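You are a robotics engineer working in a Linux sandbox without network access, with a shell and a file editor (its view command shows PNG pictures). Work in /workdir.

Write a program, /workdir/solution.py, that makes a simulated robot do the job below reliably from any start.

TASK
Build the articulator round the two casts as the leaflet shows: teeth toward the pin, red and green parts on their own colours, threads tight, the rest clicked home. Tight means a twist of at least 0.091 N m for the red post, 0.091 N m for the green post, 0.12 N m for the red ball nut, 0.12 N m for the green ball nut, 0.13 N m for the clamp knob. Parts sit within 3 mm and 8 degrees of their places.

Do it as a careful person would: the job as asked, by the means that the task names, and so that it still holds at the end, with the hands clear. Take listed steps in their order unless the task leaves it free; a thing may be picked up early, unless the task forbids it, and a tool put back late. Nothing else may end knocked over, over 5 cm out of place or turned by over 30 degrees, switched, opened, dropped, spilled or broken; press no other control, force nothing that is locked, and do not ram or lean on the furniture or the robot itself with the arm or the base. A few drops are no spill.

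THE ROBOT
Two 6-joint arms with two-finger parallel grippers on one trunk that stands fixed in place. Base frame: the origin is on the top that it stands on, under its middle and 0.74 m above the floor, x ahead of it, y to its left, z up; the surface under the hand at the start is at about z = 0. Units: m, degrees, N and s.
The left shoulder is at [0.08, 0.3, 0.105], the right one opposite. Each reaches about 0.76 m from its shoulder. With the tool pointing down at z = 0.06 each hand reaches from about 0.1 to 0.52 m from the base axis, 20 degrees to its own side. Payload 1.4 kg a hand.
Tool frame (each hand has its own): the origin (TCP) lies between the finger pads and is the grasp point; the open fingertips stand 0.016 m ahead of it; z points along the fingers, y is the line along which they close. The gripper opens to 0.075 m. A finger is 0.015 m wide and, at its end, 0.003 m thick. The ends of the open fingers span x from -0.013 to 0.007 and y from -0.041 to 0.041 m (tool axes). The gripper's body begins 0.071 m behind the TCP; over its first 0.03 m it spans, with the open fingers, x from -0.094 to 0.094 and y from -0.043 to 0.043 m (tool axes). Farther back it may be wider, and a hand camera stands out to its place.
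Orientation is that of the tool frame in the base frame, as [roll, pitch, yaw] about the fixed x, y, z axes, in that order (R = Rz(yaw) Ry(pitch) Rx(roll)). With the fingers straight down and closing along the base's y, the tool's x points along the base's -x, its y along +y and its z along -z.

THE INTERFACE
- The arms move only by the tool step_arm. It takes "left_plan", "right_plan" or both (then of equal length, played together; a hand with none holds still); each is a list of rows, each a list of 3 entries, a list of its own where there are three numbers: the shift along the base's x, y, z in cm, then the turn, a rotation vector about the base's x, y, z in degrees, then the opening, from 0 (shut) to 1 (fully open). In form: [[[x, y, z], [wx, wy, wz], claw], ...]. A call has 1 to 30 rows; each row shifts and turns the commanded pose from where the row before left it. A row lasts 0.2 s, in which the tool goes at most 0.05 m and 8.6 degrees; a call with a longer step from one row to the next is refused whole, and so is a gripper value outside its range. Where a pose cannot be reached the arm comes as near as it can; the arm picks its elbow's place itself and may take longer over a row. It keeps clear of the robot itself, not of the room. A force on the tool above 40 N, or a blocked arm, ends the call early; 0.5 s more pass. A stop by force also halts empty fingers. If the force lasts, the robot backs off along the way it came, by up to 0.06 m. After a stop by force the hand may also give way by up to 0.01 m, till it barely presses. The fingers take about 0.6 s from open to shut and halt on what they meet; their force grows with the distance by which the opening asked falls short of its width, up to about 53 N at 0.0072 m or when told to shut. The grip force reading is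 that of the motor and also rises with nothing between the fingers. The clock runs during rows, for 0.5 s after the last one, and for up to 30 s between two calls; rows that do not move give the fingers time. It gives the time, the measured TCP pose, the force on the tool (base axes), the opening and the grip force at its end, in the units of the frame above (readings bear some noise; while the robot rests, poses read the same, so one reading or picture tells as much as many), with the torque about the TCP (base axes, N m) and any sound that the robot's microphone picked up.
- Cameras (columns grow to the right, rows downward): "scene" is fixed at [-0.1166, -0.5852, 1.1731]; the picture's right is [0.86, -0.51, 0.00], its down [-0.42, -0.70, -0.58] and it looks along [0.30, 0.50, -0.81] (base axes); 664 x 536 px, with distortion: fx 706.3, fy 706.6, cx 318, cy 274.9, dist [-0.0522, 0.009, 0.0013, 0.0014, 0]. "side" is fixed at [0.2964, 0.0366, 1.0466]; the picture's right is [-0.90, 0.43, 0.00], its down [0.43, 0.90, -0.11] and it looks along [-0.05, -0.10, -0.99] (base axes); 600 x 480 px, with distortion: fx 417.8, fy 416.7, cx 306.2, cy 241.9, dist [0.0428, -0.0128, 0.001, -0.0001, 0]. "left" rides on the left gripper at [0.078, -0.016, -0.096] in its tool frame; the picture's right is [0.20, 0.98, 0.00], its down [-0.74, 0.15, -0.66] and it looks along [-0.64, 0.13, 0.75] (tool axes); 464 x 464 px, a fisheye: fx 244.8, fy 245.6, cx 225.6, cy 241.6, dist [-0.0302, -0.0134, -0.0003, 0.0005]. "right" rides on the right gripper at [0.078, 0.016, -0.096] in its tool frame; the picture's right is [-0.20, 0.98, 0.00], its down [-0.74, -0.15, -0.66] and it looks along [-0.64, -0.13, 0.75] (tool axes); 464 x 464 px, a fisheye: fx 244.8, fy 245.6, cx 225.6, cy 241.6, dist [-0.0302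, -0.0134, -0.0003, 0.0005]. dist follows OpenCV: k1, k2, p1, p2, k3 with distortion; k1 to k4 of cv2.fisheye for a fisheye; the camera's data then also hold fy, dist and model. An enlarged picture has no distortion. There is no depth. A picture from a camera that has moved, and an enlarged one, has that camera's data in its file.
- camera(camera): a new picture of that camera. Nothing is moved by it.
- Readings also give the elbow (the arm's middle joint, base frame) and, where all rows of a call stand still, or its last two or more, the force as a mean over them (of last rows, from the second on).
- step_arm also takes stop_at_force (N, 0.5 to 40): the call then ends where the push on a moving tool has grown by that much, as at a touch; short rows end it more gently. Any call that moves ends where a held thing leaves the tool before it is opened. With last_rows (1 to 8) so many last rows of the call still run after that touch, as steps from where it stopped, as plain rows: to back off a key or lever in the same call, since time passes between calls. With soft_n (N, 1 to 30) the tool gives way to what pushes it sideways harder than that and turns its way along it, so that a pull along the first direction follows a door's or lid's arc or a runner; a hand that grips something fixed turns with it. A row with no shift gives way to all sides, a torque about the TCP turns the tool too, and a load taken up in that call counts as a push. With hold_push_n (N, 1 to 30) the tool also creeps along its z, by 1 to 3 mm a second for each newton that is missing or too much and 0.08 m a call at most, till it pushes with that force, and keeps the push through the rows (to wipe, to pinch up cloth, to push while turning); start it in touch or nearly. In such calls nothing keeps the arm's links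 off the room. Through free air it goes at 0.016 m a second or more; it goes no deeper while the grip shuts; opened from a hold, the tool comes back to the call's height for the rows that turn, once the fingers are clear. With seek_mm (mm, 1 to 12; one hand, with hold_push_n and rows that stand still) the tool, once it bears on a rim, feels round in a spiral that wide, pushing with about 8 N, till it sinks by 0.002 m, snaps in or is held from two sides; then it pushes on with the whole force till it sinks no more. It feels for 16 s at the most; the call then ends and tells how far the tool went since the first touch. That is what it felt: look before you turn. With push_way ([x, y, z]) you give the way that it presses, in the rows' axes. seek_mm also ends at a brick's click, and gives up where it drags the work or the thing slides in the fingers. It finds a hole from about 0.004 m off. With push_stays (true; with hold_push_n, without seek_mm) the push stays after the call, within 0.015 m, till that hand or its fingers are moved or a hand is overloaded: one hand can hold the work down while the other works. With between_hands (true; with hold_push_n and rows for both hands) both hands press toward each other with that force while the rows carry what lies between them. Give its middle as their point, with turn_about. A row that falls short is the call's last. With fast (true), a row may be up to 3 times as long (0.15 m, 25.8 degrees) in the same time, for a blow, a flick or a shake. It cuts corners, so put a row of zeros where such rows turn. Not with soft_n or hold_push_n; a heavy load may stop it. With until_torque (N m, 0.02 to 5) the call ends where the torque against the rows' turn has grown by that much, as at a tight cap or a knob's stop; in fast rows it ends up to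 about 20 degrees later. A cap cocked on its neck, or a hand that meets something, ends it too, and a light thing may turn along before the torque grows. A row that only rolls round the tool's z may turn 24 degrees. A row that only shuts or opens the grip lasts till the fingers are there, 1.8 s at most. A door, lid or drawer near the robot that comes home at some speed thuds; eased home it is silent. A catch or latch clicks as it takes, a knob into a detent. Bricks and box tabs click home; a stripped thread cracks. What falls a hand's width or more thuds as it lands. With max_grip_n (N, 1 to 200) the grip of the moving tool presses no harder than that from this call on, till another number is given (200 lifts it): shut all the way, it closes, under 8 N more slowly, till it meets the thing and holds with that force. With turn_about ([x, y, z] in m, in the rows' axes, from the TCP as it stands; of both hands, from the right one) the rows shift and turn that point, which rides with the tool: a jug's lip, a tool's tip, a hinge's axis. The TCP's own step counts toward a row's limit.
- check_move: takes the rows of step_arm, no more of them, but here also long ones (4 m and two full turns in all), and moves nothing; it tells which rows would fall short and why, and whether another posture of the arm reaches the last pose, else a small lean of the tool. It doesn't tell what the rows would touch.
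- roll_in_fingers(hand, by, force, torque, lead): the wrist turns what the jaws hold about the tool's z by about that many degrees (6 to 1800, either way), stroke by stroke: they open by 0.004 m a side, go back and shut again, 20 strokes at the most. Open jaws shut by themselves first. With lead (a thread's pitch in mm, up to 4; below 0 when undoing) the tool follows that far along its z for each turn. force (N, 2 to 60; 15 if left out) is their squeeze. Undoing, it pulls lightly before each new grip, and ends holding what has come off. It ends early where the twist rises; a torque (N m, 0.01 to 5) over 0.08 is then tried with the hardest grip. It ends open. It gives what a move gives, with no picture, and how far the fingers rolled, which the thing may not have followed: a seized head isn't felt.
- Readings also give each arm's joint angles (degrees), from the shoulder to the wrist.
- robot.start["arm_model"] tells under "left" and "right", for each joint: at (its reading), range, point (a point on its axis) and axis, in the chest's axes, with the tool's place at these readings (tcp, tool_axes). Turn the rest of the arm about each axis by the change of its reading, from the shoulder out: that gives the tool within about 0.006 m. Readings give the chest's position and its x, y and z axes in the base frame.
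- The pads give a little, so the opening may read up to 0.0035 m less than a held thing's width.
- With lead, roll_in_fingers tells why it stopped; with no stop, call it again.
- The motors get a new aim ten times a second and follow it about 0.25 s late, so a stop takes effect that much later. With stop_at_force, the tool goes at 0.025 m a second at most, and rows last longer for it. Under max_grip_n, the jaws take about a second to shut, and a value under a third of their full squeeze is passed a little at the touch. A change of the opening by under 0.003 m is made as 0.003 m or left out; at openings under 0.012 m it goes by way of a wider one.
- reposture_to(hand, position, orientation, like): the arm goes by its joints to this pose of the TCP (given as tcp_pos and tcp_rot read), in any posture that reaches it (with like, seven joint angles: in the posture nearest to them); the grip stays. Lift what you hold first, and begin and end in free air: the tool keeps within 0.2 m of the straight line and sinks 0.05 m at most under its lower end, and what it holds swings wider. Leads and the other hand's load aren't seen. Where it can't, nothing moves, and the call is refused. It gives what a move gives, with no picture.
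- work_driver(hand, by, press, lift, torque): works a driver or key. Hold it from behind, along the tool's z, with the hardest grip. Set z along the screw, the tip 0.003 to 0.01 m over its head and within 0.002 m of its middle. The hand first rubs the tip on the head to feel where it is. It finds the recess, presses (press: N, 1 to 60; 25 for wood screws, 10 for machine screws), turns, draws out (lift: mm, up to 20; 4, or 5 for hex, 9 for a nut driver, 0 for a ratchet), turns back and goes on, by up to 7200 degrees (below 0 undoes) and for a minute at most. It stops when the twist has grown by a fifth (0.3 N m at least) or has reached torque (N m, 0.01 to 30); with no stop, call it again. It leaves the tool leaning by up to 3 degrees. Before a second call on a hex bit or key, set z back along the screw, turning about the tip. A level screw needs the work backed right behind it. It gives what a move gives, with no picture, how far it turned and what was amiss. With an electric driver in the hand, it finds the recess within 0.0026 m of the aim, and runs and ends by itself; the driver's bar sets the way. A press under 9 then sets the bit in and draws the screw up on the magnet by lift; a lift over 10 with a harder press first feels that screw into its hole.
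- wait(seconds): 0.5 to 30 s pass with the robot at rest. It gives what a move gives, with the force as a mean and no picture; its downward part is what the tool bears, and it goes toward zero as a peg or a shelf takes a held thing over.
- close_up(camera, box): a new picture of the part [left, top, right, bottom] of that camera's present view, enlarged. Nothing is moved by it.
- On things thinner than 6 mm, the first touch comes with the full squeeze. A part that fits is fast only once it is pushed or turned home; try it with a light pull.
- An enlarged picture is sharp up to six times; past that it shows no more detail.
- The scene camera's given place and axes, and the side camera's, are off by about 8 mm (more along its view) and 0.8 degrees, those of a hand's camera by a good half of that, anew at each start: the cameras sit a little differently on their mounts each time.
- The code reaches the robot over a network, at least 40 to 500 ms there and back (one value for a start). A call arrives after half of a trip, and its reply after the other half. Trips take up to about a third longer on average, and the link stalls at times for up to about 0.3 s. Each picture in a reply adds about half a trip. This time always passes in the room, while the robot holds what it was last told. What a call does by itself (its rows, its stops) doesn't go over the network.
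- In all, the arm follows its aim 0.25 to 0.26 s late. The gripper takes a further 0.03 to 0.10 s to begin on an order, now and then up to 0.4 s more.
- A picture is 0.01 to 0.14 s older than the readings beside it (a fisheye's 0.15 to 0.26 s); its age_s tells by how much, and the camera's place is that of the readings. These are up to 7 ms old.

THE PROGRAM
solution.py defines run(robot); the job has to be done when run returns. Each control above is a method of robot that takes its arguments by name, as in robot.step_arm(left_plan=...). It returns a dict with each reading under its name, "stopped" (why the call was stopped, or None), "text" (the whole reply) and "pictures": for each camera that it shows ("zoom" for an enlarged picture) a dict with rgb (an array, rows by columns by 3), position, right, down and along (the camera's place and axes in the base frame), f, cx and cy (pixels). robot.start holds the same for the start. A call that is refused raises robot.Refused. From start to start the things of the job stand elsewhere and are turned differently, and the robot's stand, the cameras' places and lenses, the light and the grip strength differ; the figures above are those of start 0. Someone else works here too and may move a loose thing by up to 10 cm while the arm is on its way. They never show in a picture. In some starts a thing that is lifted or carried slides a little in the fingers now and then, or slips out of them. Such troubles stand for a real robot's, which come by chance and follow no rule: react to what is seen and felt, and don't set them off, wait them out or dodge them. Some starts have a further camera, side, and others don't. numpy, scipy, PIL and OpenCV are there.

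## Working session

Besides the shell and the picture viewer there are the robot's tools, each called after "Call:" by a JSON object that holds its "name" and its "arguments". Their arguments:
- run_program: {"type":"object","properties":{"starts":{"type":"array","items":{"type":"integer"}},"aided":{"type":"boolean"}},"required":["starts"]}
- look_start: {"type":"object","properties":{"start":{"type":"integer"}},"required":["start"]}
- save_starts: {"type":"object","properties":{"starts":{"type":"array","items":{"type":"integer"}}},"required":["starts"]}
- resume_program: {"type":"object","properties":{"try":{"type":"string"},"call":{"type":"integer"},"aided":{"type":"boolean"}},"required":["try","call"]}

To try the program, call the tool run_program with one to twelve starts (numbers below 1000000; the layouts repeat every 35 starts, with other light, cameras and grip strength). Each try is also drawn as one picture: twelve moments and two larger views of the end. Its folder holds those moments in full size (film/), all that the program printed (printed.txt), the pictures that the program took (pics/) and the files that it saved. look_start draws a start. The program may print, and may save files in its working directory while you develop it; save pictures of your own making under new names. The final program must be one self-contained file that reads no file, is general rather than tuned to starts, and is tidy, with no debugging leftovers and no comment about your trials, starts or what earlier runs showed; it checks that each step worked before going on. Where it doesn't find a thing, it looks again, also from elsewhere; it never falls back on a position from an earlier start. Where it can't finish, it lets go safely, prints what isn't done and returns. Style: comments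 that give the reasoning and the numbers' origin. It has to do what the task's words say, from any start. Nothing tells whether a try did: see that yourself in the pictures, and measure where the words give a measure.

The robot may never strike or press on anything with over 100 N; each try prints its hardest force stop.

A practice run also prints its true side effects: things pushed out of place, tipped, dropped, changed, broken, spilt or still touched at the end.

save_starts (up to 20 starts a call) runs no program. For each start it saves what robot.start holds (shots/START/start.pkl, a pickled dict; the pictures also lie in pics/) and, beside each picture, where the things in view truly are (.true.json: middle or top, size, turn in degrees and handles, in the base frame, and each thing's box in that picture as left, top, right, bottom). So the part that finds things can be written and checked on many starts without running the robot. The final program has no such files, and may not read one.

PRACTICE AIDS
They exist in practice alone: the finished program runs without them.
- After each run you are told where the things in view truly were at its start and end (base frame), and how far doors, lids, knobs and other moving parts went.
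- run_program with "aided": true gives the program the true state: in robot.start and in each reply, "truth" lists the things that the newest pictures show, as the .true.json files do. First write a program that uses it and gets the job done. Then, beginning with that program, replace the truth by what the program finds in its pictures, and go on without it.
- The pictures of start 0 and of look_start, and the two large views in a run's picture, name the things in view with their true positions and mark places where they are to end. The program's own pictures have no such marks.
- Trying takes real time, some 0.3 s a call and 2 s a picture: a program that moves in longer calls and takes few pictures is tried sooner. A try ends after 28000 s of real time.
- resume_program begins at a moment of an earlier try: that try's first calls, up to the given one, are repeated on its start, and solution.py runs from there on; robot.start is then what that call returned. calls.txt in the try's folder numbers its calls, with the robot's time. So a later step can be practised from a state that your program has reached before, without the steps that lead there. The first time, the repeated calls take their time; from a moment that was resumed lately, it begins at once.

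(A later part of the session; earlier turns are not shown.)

Call:
{"name": "run_program", "arguments": {"starts": [116,107,105,42,17,61,67], "aided": true}}

```text
start 116: the program ran to its end; ended at 268 s after 208 calls; force stops 0; side effects: none; picture: runs/042_start116/film.png
truly, at the start (base frame, m): lower articulator frame middle [0.31, -0.08, 0.014], turned -84.0 degrees; black mounting plate middle [0.212, 0.137, 0.007], turned 6.0 degrees; yellow lower cast middle [0.088, 0.136, 0.017], turned 16.0 degrees; blue upper cast middle [0.285, -0.221, 0.021], turned -173.0 degrees; orange mounting plate middle [0.207, -0.242, 0.015], turned -82.0 degrees; cross bar middle [0.459, -0.012, 0.004], turned -46.0 degrees; upper articulator frame middle [0.402, 0.2, 0.01], turned -1.0 degrees; guide pin middle [0.414, -0.354, 0.061], turned -90.0 degrees; pin table middle [0.456, 0.013, 0.01], turned 14.0 degrees; red post middle [0.414, -0.186, 0.05], turned -90.0 degrees; green post middle [0.414, -0.228, 0.05], turned -90.0 degrees; red ball nut middle [0.466, -0.251, 0.009], turned 94.0 degrees; green ball nut middle [0.322, -0.327, 0.009], turned -40.0 degrees; clamp knob middle [0.313, 0.076, 0.007], turned -84.0 degrees; joint cap middle [0.569, -0.361, 0.006], turned -178.0 degrees; joint cap middle [0.488, -0.158, 0.006], turned 12.0 degrees
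truly, at the end (base frame, m): lower articulator frame middle [0.31, -0.08, 0.014], turned -84.0 degrees; black mounting plate middle [0.212, 0.137, 0.007], turned 6.0 degrees; yellow lower cast middle [0.088, 0.136, 0.017], turned 16.0 degrees; blue upper cast middle [0.285, -0.221, 0.021], turned -173.0 degrees; orange mounting plate middle [0.207, -0.242, 0.015], turned -82.0 degrees; cross bar middle [0.459, -0.012, 0.004], turned -46.0 degrees; upper articulator frame middle [0.402, 0.2, 0.01], turned -1.0 degrees; guide pin middle [0.414, -0.354, 0.061], turned -90.0 degrees; pin table middle [0.456, 0.013, 0.01], turned 14.0 degrees; red post middle [0.414, -0.186, 0.05], turned -90.0 degrees; green post middle [0.414, -0.228, 0.05], turned -90.0 degrees; red ball nut middle [0.466, -0.251, 0.009], turned 94.0 degrees; green ball nut middle [0.322, -0.327, 0.009], turned -40.0 degrees; clamp knob middle [0.313, 0.076, 0.007], turned -84.0 degrees; joint cap middle [0.569, -0.361, 0.006], turned -178.0 degrees; joint cap middle [0.488, -0.158, 0.006], turned 12.0 degrees
182 support pin Setback('the support pin is not where it was')
258 support pin raked True try 1

start 107: the program ran to its end; ended at 515 s after 460 calls; force stops 1, the hardest at 40 N; side effects: none; picture: runs/042_start107/film.png
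truly, at the start (base frame, m): lower articulator frame middle [0.286, 0.05, 0.014], turned -89.0 degrees; black mounting plate middle [0.254, 0.195, 0.007], turned -19.0 degrees; yellow lower cast middle [0.159, 0.162, 0.017], turned -87.0 degrees; blue upper cast middle [0.132, -0.039, 0.021], turned 34.0 degrees; orange mounting plate middle [0.21, -0.15, 0.015], turned 92.0 degrees; cross bar middle [0.47, 0.032, 0.004], turned 96.0 degrees; upper articulator frame middle [0.403, 0.2, 0.01], turned -90.0 degrees; guide pin middle [0.406, -0.233, 0.061], turned -88.0 degrees; pin table middle [0.488, -0.023, 0.011], turned -130.0 degrees; red post middle [0.4, -0.065, 0.05], turned -88.0 degrees; green post middle [0.402, -0.107, 0.05], turned -88.0 degrees; red ball nut middle [0.294, -0.258, 0.009], turned 173.0 degrees; green ball nut middle [0.497, -0.171, 0.009], turned 52.0 degrees; clamp knob middle [0.5, -0.298, 0.007], turned 134.0 degrees; joint cap middle [0.282, -0.114, 0.006], turned 36.0 degrees; joint cap middle [0.49, -0.074, 0.006], turned -121.0 degrees
truly, at the end (base frame, m): lower articulator frame middle [0.286, 0.05, 0.014], turned -89.0 degrees; black mounting plate middle [0.254, 0.195, 0.007], turned -19.0 degrees; yellow lower cast middle [0.159, 0.162, 0.017], turned -87.0 degrees; blue upper cast middle [0.132, -0.039, 0.021], turned 34.0 degrees; orange mounting plate middle [0.21, -0.15, 0.015], turned 92.0 degrees; cross bar middle [0.47, 0.032, 0.004], turned 96.0 degrees; upper articulator frame middle [0.403, 0.2, 0.01], turned -90.0 degrees; guide pin middle [0.406, -0.233, 0.061], turned -88.0 degrees; pin table middle [0.488, -0.023, 0.011], turned -130.0 degrees; red post middle [0.4, -0.065, 0.05], turned -88.0 degrees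; green post middle [0.402, -0.107, 0.05], turned -88.0 degrees; red ball nut middle [0.294, -0.258, 0.009], turned 173.0 degrees; green ball nut middle [0.157, 0.049, 0.009], turned -1.0 degrees; clamp knob middle [0.5, -0.298, 0.007], turned 134.0 degrees; joint cap middle [0.286, -0.114, 0.006], turned 36.0 degrees; joint cap middle [0.49, -0.074, 0.006], turned -121.0 degrees
drop Setback('the arm does not reach')
404 green ball nut raked True try 0
507 green ball nut raked True try 0

start 105: the program ran to its end; ended at 240 s after 201 calls; force stops 0; side effects: none; picture: runs/042_start105/film.png
truly, at the start (base frame, m): lower articulator frame middle [0.3, 0.13, 0.014], turned -90.0 degrees; black mounting plate middle [0.155, 0.236, 0.007], turned 43.0 degrees; yellow lower cast middle [0.26, 0.365, 0.017], turned 82.0 degrees; blue upper cast middle [0.12, -0.125, 0.021], turned -12.0 degrees; orange mounting plate middle [0.259, -0.059, 0.015], turned 162.0 degrees; cross bar middle [0.45, 0.133, 0.004], turned -153.0 degrees; upper articulator frame middle [0.392, 0.321, 0.01], turned -89.0 degrees; guide pin middle [0.387, -0.166, 0.061], turned -88.0 degrees; pin table middle [0.461, 0.216, 0.005], turned 112.0 degrees; red post middle [0.381, 0.002, 0.05], turned -88.0 degrees; green post middle [0.382, -0.04, 0.05], turned -88.0 degrees; red ball nut middle [0.416, 0.155, 0.009], turned -72.0 degrees; green ball nut middle [0.452, -0.232, 0.009], turned -77.0 degrees; clamp knob middle [0.266, 0.02, 0.007], turned 85.0 degrees; joint cap middle [0.311, -0.153, 0.011], turned -154.0 degrees; joint cap middle [0.155, 0.01, 0.006], turned 154.0 degrees
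truly, at the end (base frame, m): lower articulator frame middle [0.3, 0.13, 0.014], turned -90.0 degrees; black mounting plate middle [0.155, 0.236, 0.007], turned 43.0 degrees; yellow lower cast middle [0.26, 0.365, 0.017], turned 82.0 degrees; blue upper cast middle [0.12, -0.125, 0.021], turned -12.0 degrees; orange mounting plate middle [0.259, -0.059, 0.015], turned 162.0 degrees; cross bar middle [0.45, 0.133, 0.004], turned -153.0 degrees; upper articulator frame middle [0.392, 0.321, 0.01], turned -89.0 degrees; guide pin middle [0.387, -0.166, 0.061], turned -88.0 degrees; pin table middle [0.461, 0.216, 0.005], turned 112.0 degrees; red post middle [0.381, 0.002, 0.05], turned -88.0 degrees; green post middle [0.382, -0.04, 0.05], turned -88.0 degrees; red ball nut middle [0.416, 0.155, 0.009], turned -72.0 degrees; green ball nut middle [0.452, -0.232, 0.009], turned -77.0 degrees; clamp knob middle [0.266, 0.02, 0.007], turned 85.0 degrees; joint cap middle [0.311, -0.153, 0.011], turned -154.0 degrees; joint cap middle [0.155, 0.01, 0.006], turned 154.0 degrees
drop Setback('the support pin is not where it was')
drop Setback('the support pin is not where it was')
drop Setback('the support pin is not where it was')

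start 42: the program ran to its end; ended at 209 s after 197 calls; force stops 0; side effects: none; picture: runs/042_start42/film.png
truly, at the start (base frame, m): lower articulator frame middle [0.287, 0.219, 0.014], turned -92.0 degrees; black mounting plate middle [0.158, 0.287, 0.007], turned 108.0 degrees; yellow lower cast middle [0.112, 0.438, 0.017], turned 41.0 degrees; blue upper cast middle [0.142, 0.079, 0.021], turned 5.0 degrees; orange mounting plate middle [0.276, 0.05, 0.015], turned -45.0 degrees; cross bar middle [0.415, 0.217, 0.004], turned -93.0 degrees; upper articulator frame middle [0.393, 0.402, 0.01], turned -93.0 degrees; guide pin middle [0.414, -0.054, 0.061], turned -90.0 degrees; pin table middle [0.474, 0.009, 0.005], turned -3.0 degrees; red post middle [0.414, 0.114, 0.05], turned -90.0 degrees; green post middle [0.414, 0.072, 0.05], turned -90.0 degrees; red ball nut middle [0.389, 0.211, 0.012], turned 152.0 degrees; green ball nut middle [0.211, -0.077, 0.009], turned -126.0 degrees; clamp knob middle [0.495, 0.275, 0.007], turned -168.0 degrees; joint cap middle [0.391, 0.013, 0.016], turned -179.0 degrees; joint cap middle [0.496, 0.146, 0.006], turned -38.0 degrees
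truly, at the end (base frame, m): lower articulator frame middle [0.287, 0.219, 0.014], turned -92.0 degrees; black mounting plate middle [0.135, -0.038, 0.007], turned 90.0 degrees; yellow lower cast middle [0.112, 0.438, 0.017], turned 41.0 degrees; blue upper cast middle [0.142, 0.079, 0.021], turned 5.0 degrees; orange mounting plate middle [0.276, 0.05, 0.015], turned -45.0 degrees; cross bar middle [0.415, 0.217, 0.004], turned -93.0 degrees; upper articulator frame middle [0.393, 0.402, 0.01], turned -93.0 degrees; guide pin middle [0.414, -0.054, 0.061], turned -90.0 degrees; pin table middle [0.474, 0.009, 0.005], turned -3.0 degrees; red post middle [0.414, 0.114, 0.05], turned -90.0 degrees; green post middle [0.414, 0.072, 0.05], turned -90.0 degrees; red ball nut middle [0.389, 0.211, 0.012], turned 152.0 degrees; green ball nut middle [0.211, -0.077, 0.009], turned -126.0 degrees; clamp knob middle [0.495, 0.275, 0.007], turned -168.0 degrees; joint cap middle [0.391, 0.013, 0.016], turned -179.0 degrees; joint cap middle [0.496, 0.146, 0.006], turned -38.0 degrees
200 black plate raked True try 0

start 17: the program ran to its end; ended at 408 s after 290 calls; force stops 0; side effects: none; picture: runs/042_start17/film.png
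truly, at the start (base frame, m): lower articulator frame middle [0.25, 0.03, 0.014], turned -90.0 degrees; black mounting plate middle [0.107, 0.12, 0.007], turned -125.0 degrees; yellow lower cast middle [0.351, 0.331, 0.017], turned 59.0 degrees; blue upper cast middle [0.221, -0.251, 0.021], turned -118.0 degrees; orange mounting plate middle [0.04, -0.151, 0.015], turned -59.0 degrees; cross bar middle [0.392, 0.047, 0.004], turned -49.0 degrees; upper articulator frame middle [0.305, 0.196, 0.01], turned -97.0 degrees; guide pin middle [0.364, -0.254, 0.061], turned -90.0 degrees; pin table middle [0.413, -0.23, 0.005], turned 143.0 degrees; red post middle [0.364, -0.086, 0.05], turned -90.0 degrees; green post middle [0.364, -0.128, 0.05], turned -90.0 degrees; red ball nut middle [0.408, -0.322, 0.009], turned 148.0 degrees; green ball nut middle [0.428, -0.084, 0.009], turned -86.0 degrees; clamp knob middle [0.129, 0.044, 0.007], turned -20.0 degrees; joint cap middle [0.227, -0.085, 0.006], turned 89.0 degrees; joint cap middle [0.423, -0.139, 0.006], turned 104.0 degrees
truly, at the end (base frame, m): lower articulator frame middle [0.25, 0.03, 0.014], turned -90.0 degrees; black mounting plate middle [0.107, 0.12, 0.007], turned -125.0 degrees; yellow lower cast middle [0.351, 0.331, 0.017], turned 59.0 degrees; blue upper cast middle [0.221, -0.251, 0.021], turned -118.0 degrees; orange mounting plate middle [0.145, -0.055, 0.015], turned -41.0 degrees; cross bar middle [0.392, 0.047, 0.004], turned -49.0 degrees; upper articulator frame middle [0.305, 0.196, 0.01], turned -97.0 degrees; guide pin middle [0.364, -0.254, 0.061], turned -90.0 degrees; pin table middle [0.413, -0.23, 0.005], turned 143.0 degrees; red post middle [0.364, -0.086, 0.05],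 turned -90.0 degrees; green post middle [0.364, -0.128, 0.05], turned -90.0 degrees; red ball nut middle [0.408, -0.322, 0.009], turned 148.0 degrees; green ball nut middle [0.428, -0.084, 0.009], turned -86.0 degrees; clamp knob middle [0.129, 0.044, 0.007], turned -20.0 degrees; joint cap middle [0.227, -0.085, 0.006], turned 89.0 degrees; joint cap middle [0.423, -0.139, 0.006], turned 104.0 degrees
240 orange plate Setback('the orange plate is not in the fingers')
300 orange plate Setback('the orange plate cannot be made out in the fingers')
399 orange plate raked True try 2

start 61: the program ran to its end; ended at 1051 s after 682 calls; force stops 0; side effects: none; picture: runs/042_start61/film.png
truly, at the start (base frame, m): lower articulator frame middle [0.302, 0.132, 0.014], turned -101.0 degrees; black mounting plate middle [0.387, 0.452, 0.007], turned -61.0 degrees; yellow lower cast middle [0.154, 0.338, 0.017], turned -96.0 degrees; blue upper cast middle [0.575, -0.19, 0.021], turned 155.0 degrees; orange mounting plate middle [0.219, 0.004, 0.015], turned -155.0 degrees; cross bar middle [0.427, 0.116, 0.004], turned -87.0 degrees; upper articulator frame middle [0.403, 0.3, 0.01], turned -90.0 degrees; guide pin middle [0.414, -0.154, 0.061], turned -90.0 degrees; pin table middle [0.292, -0.057, 0.005], turned 18.0 degrees; red post middle [0.414, 0.014, 0.05], turned -90.0 degrees; green post middle [0.414, -0.028, 0.05], turned -90.0 degrees; red ball nut middle [0.493, 0.179, 0.009], turned 115.0 degrees; green ball nut middle [0.471, -0.036, 0.009], turned 132.0 degrees; clamp knob middle [0.429, -0.108, 0.017], turned -6.0 degrees; joint cap middle [0.221, -0.067, 0.006], turned 136.0 degrees; joint cap middle [0.127, -0.073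, 0.006], turned 146.0 degrees
truly, at the end (base frame, m): lower articulator frame middle [0.302, 0.132, 0.014], turned -101.0 degrees; black mounting plate middle [0.387, 0.452, 0.007], turned -61.0 degrees; yellow lower cast middle [0.122, 0.389, 0.017], turned -69.0 degrees; blue upper cast middle [0.575, -0.19, 0.021], turned 155.0 degrees; orange mounting plate middle [0.219, 0.004, 0.015], turned -155.0 degrees; cross bar middle [0.427, 0.116, 0.004], turned -87.0 degrees; upper articulator frame middle [0.403, 0.3, 0.01], turned -90.0 degrees; guide pin middle [0.414, -0.154, 0.061], turned -90.0 degrees; pin table middle [0.292, -0.057, 0.005], turned 18.0 degrees; red post middle [0.414, 0.014, 0.05], turned -90.0 degrees; green post middle [0.414, -0.028, 0.05], turned -90.0 degrees; red ball nut middle [0.493, 0.179, 0.009], turned 115.0 degrees; green ball nut middle [0.471, -0.036, 0.009], turned 132.0 degrees; clamp knob middle [0.429, -0.108, 0.017], turned -6.0 degrees; joint cap middle [0.221, -0.067, 0.006], turned 136.0 degrees; joint cap middle [0.127, -0.073, 0.006], turned 146.0 degrees
208 lower cast Setback('the lower cast is not in the fingers')
287 lower cast Setback('the arm was stopped')
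328 lower cast Setback('the lower cast is not in the fingers')
1043 lower cast Setback('the lower cast is nowhere to be seen')

start 67: the program ran to its end; ended at 252 s after 191 calls; force stops 0; side effects: none; picture: runs/042_start67/film.png
truly, at the start (base frame, m): lower articulator frame middle [0.3, -0.27, 0.014], turned -90.0 degrees; black mounting plate middle [0.072, -0.113, 0.007], turned 69.0 degrees; yellow lower cast middle [0.124, 0.012, 0.017], turned -109.0 degrees; blue upper cast middle [0.271, -0.514, 0.021], turned 91.0 degrees; orange mounting plate middle [0.199, -0.418, 0.015], turned -88.0 degrees; cross bar middle [0.453, -0.331, 0.004], turned -3.0 degrees; upper articulator frame middle [0.373, -0.093, 0.01], turned -82.0 degrees; guide pin middle [0.414, -0.554, 0.061], turned -90.0 degrees; pin table middle [0.134, -0.256, 0.005], turned -23.0 degrees; red post middle [0.414, -0.386, 0.05], turned -90.0 degrees; green post middle [0.414, -0.428, 0.05], turned -90.0 degrees; red ball nut middle [0.312, -0.378, 0.009], turned 151.0 degrees; green ball nut middle [0.407, -0.349, 0.009], turned -110.0 degrees; clamp knob middle [0.481, -0.492, 0.007], turned 112.0 degrees; joint cap middle [0.268, -0.428, 0.006], turned 63.0 degrees; joint cap middle [0.443, -0.274, 0.006], turned -102.0 degrees
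truly, at the end (base frame, m): lower articulator frame middle [0.3, -0.27, 0.014], turned -90.0 degrees; black mounting plate middle [0.072, -0.113, 0.007], turned 69.0 degrees; yellow lower cast middle [0.124, 0.012, 0.017], turned -109.0 degrees; blue upper cast middle [0.271, -0.514, 0.021], turned 91.0 degrees; orange mounting plate middle [0.199, -0.418, 0.015], turned -88.0 degrees; cross bar middle [0.453, -0.331, 0.004], turned -3.0 degrees; upper articulator frame middle [0.373, -0.093, 0.01], turned -82.0 degrees; guide pin middle [0.414, -0.554, 0.061], turned -90.0 degrees; pin table middle [0.248, -0.113, 0.005], turned -28.0 degrees; red post middle [0.414, -0.386, 0.05], turned -90.0 degrees; green post middle [0.414, -0.428, 0.05], turned -90.0 degrees; red ball nut middle [0.312, -0.378, 0.009], turned 151.0 degrees; green ball nut middle [0.407, -0.349, 0.009], turned -110.0 degrees; clamp knob middle [0.481, -0.492, 0.007], turned 112.0 degrees; joint cap middle [0.268, -0.428, 0.006], turned 63.0 degrees; joint cap middle [0.443, -0.274, 0.006], turned -102.0 degrees
244 pin table raked True try 0
```

```bash
cd /workdir; cat dev/lg.sh; W=190 dev/lg.sh 042_start116 90 270 | head -60; echo ======; W=190 dev/lg.sh 042_start105 90 240 | head -40
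```

```text
#!/bin/bash
# lg.sh RUN FROM TO [all]: the log between two times, without the plain lines
awk -v a=$2 -v b=$3 '$1+0>=a && $1+0<=b' /workdir/runs/$1/log.txt | if [ -z "$4" ]; then grep -v "see#.*[0-9] $\|creep\|CHECKP"; else cat; fi | sed 's/  */ /g' | cut -c1-${W:-170}
 171.2 SURVEY off [-3.8 0.2 -0.1] rack 0.71; lower frame 0.59; upper frame 0.73; cross bar 0.61; lower cast 0.57; upper cast 0.64; orange plate 0.75; black plate 0.79; guide pin 0.64; red po
 171.2 rake support pin
 171.2 plan_raking support pin right tilt 14 open 75/12 shift 20.7 rot [0.9 1.7 -33.7] own 2.8 touch 2.2 things 20 robot 12 tipz 4.9 q[ 3 -14 146 60 8 -41] 1.0s
 182.1 travel = right p[162.3 -343.0 55.8] F[0.2 -0.9 0.1] Mz0.02 w74.9
 182.1 see#1 ri support pin 0.02 su1.3 d[7.6 4.9 0.8] 0.6 REJ
 182.1 SETBACK ~~~~~~~~~~~~~^^^^^^^^^^^^
 182.1 clear_hands 
 196.1 find support pin
 204.8 travel = left p[102.1 -68.7 272.1] F[0.2 0.0 -0.3] Mz0.00 w74.9
 204.8 admit left support pin 0.46 at [159.6 -393.5 6.5]
 204.8 see#5 sc orange plate - su0.0 d[0.0 0.0 0.0] 0.0 REJ
 204.8 see#6 sc orange plate - su0.0 d[0.0 0.0 0.0] 0.0 REJ
 204.8 see#7 sc support pin - su0.0 d[0.0 0.0 0.0] 0.0 REJ
 204.8 admit side support pin 0.75 at [161.1 -394.0 6.5]
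 204.8 rake support pin
 204.8 plan_raking support pin right tilt 15 open 16/12 shift 0.2 rot [-0.2 -1.0 -0.9] own 1.5 touch 3.3 things 9 robot 34 tipz 5.0 q[-66 -6 139 58 -9 34] 1.2s
 221.0 travel = right p[156.8 -395.1 53.7] F[-1.2 -0.1 0.7] Mz0.01 w15.6
 221.0 see#13 ri lower frame - su0.0 d[0.0 0.0 0.0] 0.0 REJ
 221.0 plan_raking support pin right tilt 15 open 17/12 shift 0.3 rot [-0.2 -1.3 1.6] own 1.9 touch 1.3 things 7 robot 31 tipz 3.0 q[-65 -6 140 58 -9 33] 1.1s
 225.7 travel = right p[158.8 -395.0 53.6] F[-0.1 -0.4 0.7] Mz0.00 w15.6
 225.7 see#16 ri lower frame - su0.0 d[0.0 0.0 0.0] 0.0 REJ
 231.3 close_in = J2 1.59 rest [-0.1 -0.1 -0.0] tilt 0.7 p[161.2 -396.3 31.1] F[-0.4 -2.3 -1.0] Mz0.02 w15.6
 231.3 pick support pin
 235.7 close_in = J2 0.98 rest [0.1 -0.6 -0.3] tilt 0.7 p[160.8 -395.1 20.3] F[-0.2 -2.7 -0.4] Mz-0.02 w15.6
 240.6 set_grip = w10.6 F56
 242.5 set_down support pin
 250.6 travel = right p[166.5 -0.4 54.0] F[0.1 -0.1 -0.5] Mz0.03 w10.6
 254.8 sink = p[165.7 1.4 24.4] F[-2.5 -5.3 4.8] Mz0.03 w10.6
 258.4 rake = True at [163.0 0.5 11.3]
 258.4 RAKED True
 258.4 clear_hands 
======
 140.6 SURVEY off [-9.8 14.6 0.6] rack 0.67; lower frame 0.58; upper frame 0.72; cross bar 0.67; lower cast 0.53; upper cast 0.66 WRONG; orange plate 0.75; black plate 0.74; guide pin 0.62; 
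 155.0 regain left moved [0.1 -0.2 0.3 -0.2 0.1 0.2] lead was [-0.1 1.1 1.6 0.1 -0.8 -0.1] now [-0.1 0.2 -0.3 0.2 -0.1 -0.2] 0.8s
 155.0 travel = left p[469.7 -40.8 51.1] F[0.9 0.0 0.8] Mz0.01 w21.8
 155.0 see#1 le support pin - su0.0 d[0.0 0.0 0.0] 0.0 REJ
 155.0 Traceback (most recent call last):
 155.0 clear_hands Traceback (most recent call last):
 164.8 find support pin
 170.8 travel = right p[382.6 -114.8 270.3] F[0.1 0.3 -1.6] Mz0.02 w74.9
 170.8 see#7 sc rack - su0.2 d[-0.1 0.0 -0.0] 0.2 REJ
 170.8 see#8 sc guide pin - su0.0 d[0.0 0.0 0.0] 0.0 REJ
 170.8 see#10 sc green post - su0.0 d[0.0 0.0 0.0] 0.0 REJ
 170.8 see#14 si guide pin - su0.0 d[0.0 0.0 0.0] 0.0 REJ
 170.8 see#18 si joint cap - su0.0 d[0.0 0.0 0.0] 0.0 REJ
 170.8 admit side support pin 0.53 at [481.4 -42.2 6.5]
 190.1 travel = left p[473.1 -41.9 53.3] F[0.3 -0.8 0.0] Mz-0.01 w21.8
 190.1 see#20 le support pin - su0.0 d[0.0 0.0 0.0] 0.0 REJ
 190.1 Traceback (most recent call last):
 190.1 clear_hands Traceback (most recent call last):
 199.8 find support pin
 205.6 travel = right p[383.7 -116.1 270.6] F[-0.5 -0.1 -1.7] Mz0.01 w74.9
 205.6 admit right support pin 0.34 at [537.7 -37.9 6.5]
 205.6 see#27 sc rack - su0.2 d[0.1 -0.1 -0.0] 0.2 REJ
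 205.6 see#28 sc guide pin - su0.0 d[0.0 0.0 0.0] 0.0 REJ
 205.6 see#30 sc green post - su0.0 d[0.0 0.0 0.0] 0.0 REJ
 205.6 see#31 sc support pin - su0.0 d[0.0 0.0 0.0] 0.0 REJ
 205.6 see#35 si guide pin - su0.0 d[0.0 0.0 0.0] 0.0 REJ
 205.6 see#38 si support pin 0.24 su0.5 d[1.2 -0.4 -0.3] 1.1 REJ
 205.6 see#40 si joint cap - su0.0 d[0.0 0.0 0.0] 0.0 REJ
 205.6 admit side support pin 0.46 at [481.2 -42.2 6.5]
 210.5 travel = right p[398.2 -143.2 271.0] F[-1.5 0.0 -0.3] Mz0.03 w74.9
 210.5 see#44 sc guide pin - su0.0 d[0.0 0.0 0.0] 0.0 REJ
 210.5 see#45 sc support pin - su0.0 d[0.0 0.0 0.0] 0.0 REJ
 210.5 see#49 si guide pin - su0.0 d[0.0 0.0 0.0] 0.0 REJ
 210.5 see#51 si green ball nut - su0.0 d[0.0 0.0 0.0] 0.0 REJ
 228.9 travel = left p[475.9 -40.9 55.8] F[0.3 -0.8 -0.3] Mz0.02 w21.8
 228.9 see#52 le support pin - su0.0 d[0.0 0.0 0.0] 0.0 REJ
 228.9 Traceback (most recent call last):
 228.9 clear_hands Traceback (most recent call last):
 238.7 clear_hands 
```

```bash
cd /workdir; W=200 dev/lg.sh 042_start61 90 340 | grep -v creep | head -70; echo ======; grep -E "plan_raking|DROPPED|RAKED|>>|set_grip|TRUE" runs/042_start107/log.txt | cut -c1-220; echo =====; grep -E "plan_raking|DROPPED|RAKED|>>|set_grip|TRUE|Setback" runs/042_start17/log.txt | cut -c1-220
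```

```text
 168.8 SURVEY off [-10.6 6.1 0.6] rack 0.72; lower frame 0.61; upper frame 0.77; cross bar 0.62; lower cast 0.51; upper cast 0.65; orange plate 0.80; black plate 0.60; guide pin 0.70; red post 0.80; g
 168.8 rake lower cast
 168.8 plan_raking lower cast left tilt 37 open 75/59 shift 1.6 rot [-3.3 1.1 -27.0] own 0.8 touch 1.1 things 14 robot 12 tipz 8.1 q[ -8 14 133 68 -12 20] 1.0s
 180.0 travel = left p[164.5 331.9 54.1] F[0.4 0.3 -0.5] Mz0.04 w74.9
 180.0 see#2 le lower frame - su0.0 d[0.0 0.0 0.0] 0.0 REJ
 180.0 plan_raking lower cast left tilt 37 open 73/59 shift 5.2 rot [-3.3 1.2 -28.6] own -1.3 touch 1.2 things 14 robot 14 tipz 8.2 q[ -8 14 134 68 -13 22] 1.0s
 184.2 travel = left p[162.6 336.0 56.2] F[1.0 -0.2 0.0] Mz0.01 w74.9
 184.2 see#5 le lower frame - su0.0 d[0.0 0.0 0.0] 0.0 REJ
 189.7 close_in = J2 2.22 rest [-0.3 0.5 0.6] tilt 0.9 p[164.1 337.7 47.0] F[1.8 -0.5 -0.5] Mz0.03 w74.9
 189.7 pick lower cast
 201.0 close_in = J2 4.09 rest [0.2 0.7 0.2] tilt 3.5 p[166.8 339.1 25.6] F[-1.3 -1.5 1.1] Mz0.02 w74.9
 206.2 set_grip = w0.0 F42
 207.5 SETBACK elf.pick(move, part)
 207.5 clear_hands 
 221.0 find lower cast
 228.6 travel = right p[100.4 66.6 270.0] F[0.0 0.1 0.3] Mz-0.03 w74.9
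 228.6 admit side lower cast 0.43 at [117.1 370.2 16.2]
 241.0 travel = left p[183.9 400.3 240.3] F[-0.2 0.9 0.5] Mz-0.04 w69.9
 254.6 travel = right p[50.7 69.6 270.3] F[0.4 -0.4 -0.3] Mz0.02 w74.9
 254.6 rake lower cast
 254.6 would_pass = True left [ 9 2 142 63 -14 23]
 254.6 plan_raking lower cast left tilt 30 open 75/59 shift 0.4 rot [0.9 -0.1 -20.9] own 2.9 touch 1.0 things 14 robot -1 tipz 4.5 q[ 9 2 142 63 -14 23] 0.5s
 275.9 travel = left p[130.1 368.4 57.2] F[0.3 -0.2 -1.9] Mz0.03 w74.9
 275.9 see#25 le lower frame - su0.0 d[0.0 0.0 0.0] 0.0 REJ
 275.9 would_pass = True left [ 8 1 143 63 -15 25]
 275.9 plan_raking lower cast left tilt 30 open 73/59 shift 0.9 rot [0.8 -0.1 -22.3] own 1.4 touch 0.9 things 18 robot -3 tipz 4.5 q[ 8 1 143 63 -15 25] 0.4s
 279.4 travel = left p[127.1 369.6 56.7] F[-0.6 0.1 0.2] Mz-0.01 w74.9
 279.4 see#28 le lower frame - su0.0 d[0.0 0.0 0.0] 0.0 REJ
 284.9 close_in = J2 2.02 rest [-0.4 -0.4 0.2] tilt 0.8 p[130.4 369.7 47.5] F[0.6 0.1 -0.5] Mz0.01 w74.9
 284.9 pick lower cast
 286.5 >> left hand out of reach, approached as far as the arm can: row 3 (row 3: the arm would meet the robot's body; short by 0.003 m and 0.0 degrees)
 287.4 regain left moved [0.1 0.2 -0.0 -0.3 -0.1 -0.0] lead was [0.0 0.0 0.0 0.0 0.0 0.0] now [-0.1 -0.2 0.0 0.3 0.1 0.0] 0.9s
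 287.4 follow = p[128.6 369.5 30.1] F[0.2 -0.3 -0.6] Mz0.02 w74.9
 287.4 SETBACK ore.py", line 2511, in close_in
 287.4 clear_hands 
 299.7 rake lower cast
 299.7 would_pass = True left [ 7 -7 144 62 -13 28]
 299.7 plan_raking lower cast left tilt 23 open 73/59 shift 2.1 rot [2.1 -0.4 -25.3] own 3.8 touch 4.0 things 20 robot 5 tipz 7.8 q[ 7 -7 144 62 -13 28] 0.8s
 309.4 travel = left p[137.6 369.0 58.8] F[-0.3 0.6 0.8] Mz0.03 w74.9
 309.4 see#33 le lower frame - su0.0 d[0.0 0.0 0.0] 0.0 REJ
 309.4 would_pass = True left [ 7 -7 144 62 -13 28]
 309.4 plan_raking lower cast left tilt 23 open 73/59 shift 2.1 rot [2.1 -0.4 -25.3] own 3.8 touch 4.0 things 20 robot 5 tipz 7.8 q[ 7 -7 144 62 -13 28] 0.9s
 313.2 travel = left p[137.3 368.2 59.2] F[1.2 1.6 -0.2] Mz0.02 w74.9
 313.2 see#36 le lower frame - su0.0 d[0.0 0.0 0.0] 0.0 REJ
 317.6 close_in = J2 2.22 rest [0.0 0.1 -0.0] tilt 0.7 p[140.1 368.4 49.3] F[-0.5 1.5 -1.4] Mz-0.06 w74.9
 317.6 pick lower cast
 323.1 close_in = J2 2.48 rest [-0.5 -0.6 0.1] tilt 1.6 p[141.9 369.2 25.0] F[-1.2 0.3 -1.3] Mz0.01 w74.9
 326.9 set_grip = w0.0 F45
 328.2 SETBACK elf.pick(move, part)
 328.2 clear_hands 
======
 156.0  set_grip = w16.6 F58
 200.5  set_grip = w16.8 F58
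 212.2   >> the right forearm leant on something, up to 38 N
 212.2   >> hardest press of base, trunk or arm so far: 38 N
 213.0   >> the right forearm leant on something, up to 38 N
 213.0   >> hardest press of base, trunk or arm so far: 38 N
 213.0   >> stopped in row 1 (right hand): the force on the tool passed its limit at 40 N (the readings are from after the stop); the commanded pose is now the measured one
 214.8   >> the right forearm leant on something, up to 10 N
 214.8   >> hardest press of base, trunk or arm so far: 38 N
 221.6     >> heard: thud
 221.6     >> hardest press of base, trunk or arm so far: 38 N
 224.8     >> hardest press of base, trunk or arm so far: 38 N
 229.8     >> hardest press of base, trunk or arm so far: 38 N
 230.6   >> hardest press of base, trunk or arm so far: 38 N
 234.2     >> hardest press of base, trunk or arm so far: 38 N
 235.0   >> hardest press of base, trunk or arm so far: 38 N
 239.0     >> hardest press of base, trunk or arm so far: 38 N
 239.7   >> hardest press of base, trunk or arm so far: 38 N
 244.3     >> hardest press of base, trunk or arm so far: 38 N
 245.1   >> hardest press of base, trunk or arm so far: 38 N
 248.1     >> hardest press of base, trunk or arm so far: 38 N
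 248.9   >> hardest press of base, trunk or arm so far: 38 N
 252.0     >> hardest press of base, trunk or arm so far: 38 N
 252.8   >> hardest press of base, trunk or arm so far: 38 N
 256.7     >> hardest press of base, trunk or arm so far: 38 N
 257.5   >> hardest press of base, trunk or arm so far: 38 N
 261.9     >> hardest press of base, trunk or arm so far: 38 N
 262.7   >> hardest press of base, trunk or arm so far: 38 N
 267.6     >> hardest press of base, trunk or arm so far: 38 N
 268.4   >> hardest press of base, trunk or arm so far: 38 N
 271.4     >> hardest press of base, trunk or arm so far: 38 N
 272.2   >> hardest press of base, trunk or arm so far: 38 N
 277.6     >> hardest press of base, trunk or arm so far: 38 N
 282.6     >> hardest press of base, trunk or arm so far: 38 N
 283.4   >> hardest press of base, trunk or arm so far: 38 N
 288.9     >> hardest press of base, trunk or arm so far: 38 N
 289.7   >> hardest press of base, trunk or arm so far: 38 N
 297.2     >> hardest press of base, trunk or arm so far: 38 N
 302.2     >> hardest press of base, trunk or arm so far: 38 N
 303.0   >> hardest press of base, trunk or arm so far: 38 N
 306.6     >> hardest press of base, trunk or arm so far: 38 N
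 307.4   >> hardest press of base, trunk or arm so far: 38 N
 311.4     >> hardest press of base, trunk or arm so far: 38 N
 312.2   >> hardest press of base, trunk or arm so far: 38 N
 317.2     >> hardest press of base, trunk or arm so far: 38 N
 318.0   >> hardest press of base, trunk or arm so far: 38 N
 320.9     >> hardest press of base, trunk or arm so far: 38 N
 321.7   >> hardest press of base, trunk or arm so far: 38 N
 327.2     >> hardest press of base, trunk or arm so far: 38 N
 332.2     >> hardest press of base, trunk or arm so far: 38 N
 333.0   >> hardest press of base, trunk or arm so far: 38 N
 337.7     >> hardest press of base, trunk or arm so far: 38 N
 338.5   >> hardest press of base, trunk or arm so far: 38 N
 346.1     >> hardest press of base, trunk or arm so far: 38 N
 351.1     >> hardest press of base, trunk or arm so far: 38 N
 351.9   >> hardest press of base, trunk or arm so far: 38 N
 351.9 DROPPED [70.0 230.2 9.8] normal price inf
 351.9 TRUE green ball nut rel [71.1 229.8 9.0] yaw 133 tilt 90 z [-2.0 20.0] frame [286.0 50.0] -89.0
 351.9  plan_raking green ball nut left tilt 38 open 23/18 shift 0.2 rot [4.1 -4.1 6.8] own 1.9 touch 2.2 things 20 robot 122 tipz 7.6 q[-35  39  81  21  -2   6] 1.4s
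 357.2     >> hardest press of base, trunk or arm so far: 38 N
 358.0   >> hardest press of base, trunk or arm so far: 38 N
 358.0  plan_raking green ball nut left tilt 38 open 24/18 shift 0.4 rot [4.7 -4.5 10.3] own 2.4 touch 2.2 things 17 robot 122 tipz 7.6 q[-36  40  81  21  -5   4] 1.5s
 361.4     >> hardest press of base, trunk or arm so far: 38 N
 362.2   >> hardest press of base, trunk or arm so far: 38 N
 364.2     >> hardest press of base, trunk or arm so far: 38 N
 365.4     >> hardest press of base, trunk or arm so far: 38 N
 366.4     >> hardest press of base, trunk or arm so far: 38 N
 367.1     >> hardest press of base, trunk or arm so far: 38 N
 368.3     >> hardest press of base, trunk or arm so far: 38 N
 369.2     >> hardest press of base, trunk or arm so far: 38 N
 370.2     >> hardest press of base, trunk or arm so far: 38 N
 371.2     >> hardest press of base, trunk or arm so far: 38 N
 371.9     >> hardest press of base, trunk or arm so far: 38 N
 373.2     >> hardest press of base, trunk or arm so far: 38 N
 374.2     >> hardest press of base, trunk or arm so far: 38 N
 375.0     >> hardest press of base, trunk or arm so far: 38 N
 376.3      >> hardest press of base, trunk or arm so far: 38 N
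 377.4      >> hardest press of base, trunk or arm so far: 38 N
 378.2      >> hardest press of base, trunk or arm so far: 38 N
 379.3      >> hardest press of base, trunk or arm so far: 38 N
 380.3      >> hardest press of base, trunk or arm so far: 38 N
 381.1      >> hardest press of base, trunk or arm so far: 38 N
 382.3      >> hardest press of base, trunk or arm so far: 38 N
 383.2      >> hardest press of base, trunk or arm so far: 38 N
 384.0      >> hardest press of base, trunk or arm so far: 38 N
 385.2     >> hardest press of base, trunk or arm so far: 38 N
 386.1     >> hardest press of base, trunk or arm so far: 38 N
 387.1     >> hardest press of base, trunk or arm so far: 38 N
 388.1     >> hardest press of base, trunk or arm so far: 38 N
 388.9     >> hardest press of base, trunk or arm so far: 38 N
 389.8     >> hardest press of base, trunk or arm so far: 38 N
 389.8   set_grip = w16.8 F58
 391.6     >> hardest press of base, trunk or arm so far: 38 N
 397.2      >> hardest press of base, trunk or arm so far: 38 N
 398.0    >> hardest press of base, trunk or arm so far: 38 N
 399.7     >> hardest press of base, trunk or arm so far: 38 N
 401.3     >> hardest press of base, trunk or arm so far: 38 N
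 402.0    >> hardest press of base, trunk or arm so far: 38 N
 402.8     >> hardest press of base, trunk or arm so far: 38 N
 404.4     >> hardest press of base, trunk or arm so far: 38 N
 404.4 RAKED True
 413.6    >> hardest press of base, trunk or arm so far: 38 N
 419.5    >> hardest press of base, trunk or arm so far: 38 N
 420.2  >> hardest press of base, trunk or arm so far: 38 N
 421.9     >> hardest press of base, trunk or arm so far: 38 N
 423.7     >> hardest press of base, trunk or arm so far: 38 N
 424.8     >> hardest press of base, trunk or arm so far: 38 N
 425.7     >> hardest press of base, trunk or arm so far: 38 N
 426.7     >> hardest press of base, trunk or arm so far: 38 N
 427.7     >> hardest press of base, trunk or arm so far: 38 N
 428.5     >> hardest press of base, trunk or arm so far: 38 N
 429.6     >> hardest press of base, trunk or arm so far: 38 N
 430.4     >> hardest press of base, trunk or arm so far: 38 N
 431.5    >> hardest press of base, trunk or arm so far: 38 N
 432.4    >> hardest press of base, trunk or arm so far: 38 N
 433.3    >> hardest press of base, trunk or arm so far: 38 N
 433.3  set_grip = w16.8 F58
 435.1    >> hardest press of base, trunk or arm so far: 38 N
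 438.4    >> hardest press of base, trunk or arm so far: 38 N
 439.2  >> hardest press of base, trunk or arm so far: 38 N
 441.3   >> hardest press of base, trunk or arm so far: 38 N
 442.2   >> hardest press of base, trunk or arm so far: 38 N
 444.0   >> hardest press of base, trunk or arm so far: 38 N
 450.3     >> hardest press of base, trunk or arm so far: 38 N
 455.9     >> hardest press of base, trunk or arm so far: 38 N
 456.6   >> hardest press of base, trunk or arm so far: 38 N
 456.6 DROPPED [58.0 -8.9 8.7] normal price 0.1501076887790545
 456.6 TRUE green ball nut rel [56.9 -9.0 9.0] yaw 13 tilt 90 z [-4.0 22.0] frame [286.0 50.0] -89.0
 456.6  plan_raking green ball nut left tilt 7 open 26/18 shift 0.7 rot [0.6 0.2 -5.3] own 3.4 touch 1.1 things 20 robot 116 tipz 2.1 q[-65  23 104  52  -7 104] 4.3s
 467.3     >> hardest press of base, trunk or arm so far: 38 N
 468.1   >> hardest press of base, trunk or arm so far: 38 N
 468.1  plan_raking green ball nut left tilt 1 open 25/18 shift 0.3 rot [-0.7 -0.2 2.3] own 3.3 touch 3.2 things 20 robot 122 tipz 3.5 q[-62  23 101  55   0 100] 4.4s
 474.8     >> hardest press of base, trunk or arm so far: 38 N
 475.6   >> hardest press of base, trunk or arm so far: 38 N
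 477.5     >> hardest press of base, trunk or arm so far: 38 N
 478.6     >> hardest press of base, trunk or arm so far: 38 N
 479.6     >> hardest press of base, trunk or arm so far: 38 N
 480.4     >> hardest press of base, trunk or arm so far: 38 N
 481.5     >> hardest press of base, trunk or arm so far: 38 N
 482.4     >> hardest press of base, trunk or arm so far: 38 N
 483.4     >> hardest press of base, trunk or arm so far: 38 N
 484.2     >> hardest press of base, trunk or arm so far: 38 N
 485.7      >> hardest press of base, trunk or arm so far: 38 N
 486.9      >> hardest press of base, trunk or arm so far: 38 N
 487.8      >> hardest press of base, trunk or arm so far: 38 N
 488.8      >> hardest press of base, trunk or arm so far: 38 N
 489.9      >> hardest press of base, trunk or arm so far: 38 N
 490.8      >> hardest press of base, trunk or arm so far: 38 N
 491.9     >> hardest press of base, trunk or arm so far: 38 N
 492.7     >> hardest press of base, trunk or arm so far: 38 N
 493.6     >> hardest press of base, trunk or arm so far: 38 N
 493.6   set_grip = w16.8 F58
 495.4     >> hardest press of base, trunk or arm so far: 38 N
 499.2      >> hardest press of base, trunk or arm so far: 38 N
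 500.0    >> hardest press of base, trunk or arm so far: 38 N
 501.9     >> hardest press of base, trunk or arm so far: 38 N
 503.7     >> hardest press of base, trunk or arm so far: 38 N
 504.7    >> hardest press of base, trunk or arm so far: 38 N
 505.6     >> hardest press of base, trunk or arm so far: 38 N
 507.2     >> hardest press of base, trunk or arm so far: 38 N
 507.2 RAKED True
 508.2   >> hardest press of base, trunk or arm so far: 38 N
 509.0   >> hardest press of base, trunk or arm so far: 38 N
 515.4    >> hardest press of base, trunk or arm so far: 38 N
=====
 190.5  plan_raking orange plate right tilt 8 open 74/65 shift 2.3 rot [-0.1 -0.5 4.5] own 1.9 touch 3.1 things 20 robot 12 tipz 4.5 q[ 98 -21 145  49   4  21] 2.1s
 203.3  plan_raking orange plate right tilt 15 open 64/50 shift 6.1 rot [0.9 -0.9 34.7] own 2.9 touch 1.3 things 20 robot 16 tipz 3.4 q[104 -26 148  47 -10 -47] 2.0s
 238.7   set_grip = w0.0 F35
    raise Setback(f"the {part.name} is not in the fingers")
core.Setback: the orange plate is not in the fingers
 262.7  plan_raking orange plate right tilt 3 open 74/65 shift 0.5 rot [-2.4 -2.2 11.5] own 3.2 touch 1.7 things 20 robot 24 tipz 4.0 q[ 72 -13 141  54   3  23] 1.8s
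 271.8  plan_raking orange plate right tilt 8 open 72/65 shift 0.5 rot [0.5 0.5 14.6] own 1.6 touch 2.9 things 20 robot 25 tipz 4.0 q[ 68  -6 137  56  -3  16] 1.5s
 297.4   set_grip = w65.7 F52
    raise Setback(f"the {arm.load.name} cannot be made out in the fingers")
core.Setback: the orange plate cannot be made out in the fingers
 326.3  plan_raking orange plate left tilt 23 open 72/58 shift 0.4 rot [-0.1 -0.2 -0.2] own 6.7 touch 2.4 things 20 robot 42 tipz 4.3 q[-76  14 113  32  11  27] 2.4s
 336.6  plan_raking orange plate right tilt 8 open 68/58 shift 0.2 rot [0.3 1.2 -3.7] own 3.8 touch 2.5 things 20 robot 35 tipz 4.2 q[ 71  18 110  60  -1  -1] 2.2s
 383.7   set_grip = w57.6 F52
 399.2 RAKED True
```

```bash
cd /workdir && ls && ls src dev && wc -l src/* && head -20 solution.py
```

```text
dev
pics
runs
shots
solution.py
src
start0
tmp
dev:
__pycache__
allck.txt
ap.py
build.py
cal1.py
cal3.py
cam.py
ck.py
conv.py
core.py
crop.py
cs.py
d1.py
d2.py
d3.py
dbg.py
dr.py
dr2.py
drop.py
ds.py
e1.py
ed.py
exp.py
f1.py
fg1.py
fr1.py
gp.py
gv.py
har.py
kinfit.py
lagfit.py
lay.py
lay1.py
leaf.py
lg.sh
lint.py
mem.py
mont.py
mp.py
ms.py
mz.py
ob.py
odd.py
orth.py
ov.py
p1.py
p2.py
p3.py
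pb.py
pb2.py
pb3.py
pr.py
probe.py
probe2.py
rc.py
rk.py
rm1.py
s1.py
sf1.py
sf2.py
sf3.py
sf4.py
sf5.py
sf6.py
sf7.py
shapefit.py
simple.py
sm.py
snd.py
sol_har.py
sv.py
t1.py
tru.py
tw.py
v1.py
v2.py
w2.py
w3.py
w4.py
w5.py
w6.py
w7.py
why.py
why2.py

src:
00_head.py
10_geom.py
20_kin.py
22_hand.py
30_shape.py
32_parts.py
36_belief.py
38_kit.py
40_view.py
44_camera.py
50_arm.py
60_find.py
62_room.py
64_bench.py
66_plan.py
70_hands.py
74_fit.py
80_job.py
    32 src/00_head.py
    71 src/10_geom.py
    91 src/20_kin.py
    79 src/22_hand.py
   167 src/30_shape.py
   159 src/32_parts.py
   173 src/36_belief.py
   120 src/38_kit.py
   317 src/40_view.py
    59 src/44_camera.py
   239 src/50_arm.py
   144 src/60_find.py
   126 src/62_room.py
   245 src/64_bench.py
   384 src/66_plan.py
   188 src/70_hands.py
   300 src/74_fit.py
   254 src/80_job.py
  3148 total
import sys; sys.path.insert(0,'/workdir/dev')
from har import *
def tries(job,p,n=4):
    for a in range(n):
        try:
            if a: job.clear_hands()
            if p.score<LIKELY: job.find(p)
            r=job.rake(p);print('%.0f'%G['clock'],p.name,'raked',r,'try',a);log('RAKED',r);return
        except Exception as e:
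            job.belief.reject();print('%.0f'%G['clock'],p.name,repr(e));log('SETBACK',traceback.format_exc()[-400:])
def drop_at(job,p,xy,yaw):
    B=job.bench
    if p.score<LIKELY: job.find(p)
    for _ in range(3):
        m=plan_move(B,p,None);job.move=m
        if job.approach(m,p): break
    job.pick(m,p);arm=m.arm
    T=B.frame.T@shifted(p.resting(leaning(90),[yaw*DEG])[0],(xy[0]*MM,xy[1]*MM,0.013))
    pl=spun(p,T);g=np.tile(inv(p.value),(len(pl),1,1))
    pr=tool_prices(B,arm,p,pl,g,np.full(len(pl),arm.held_width),DRAW,False);tool=pl[pr.argmin()]@g[0]
```

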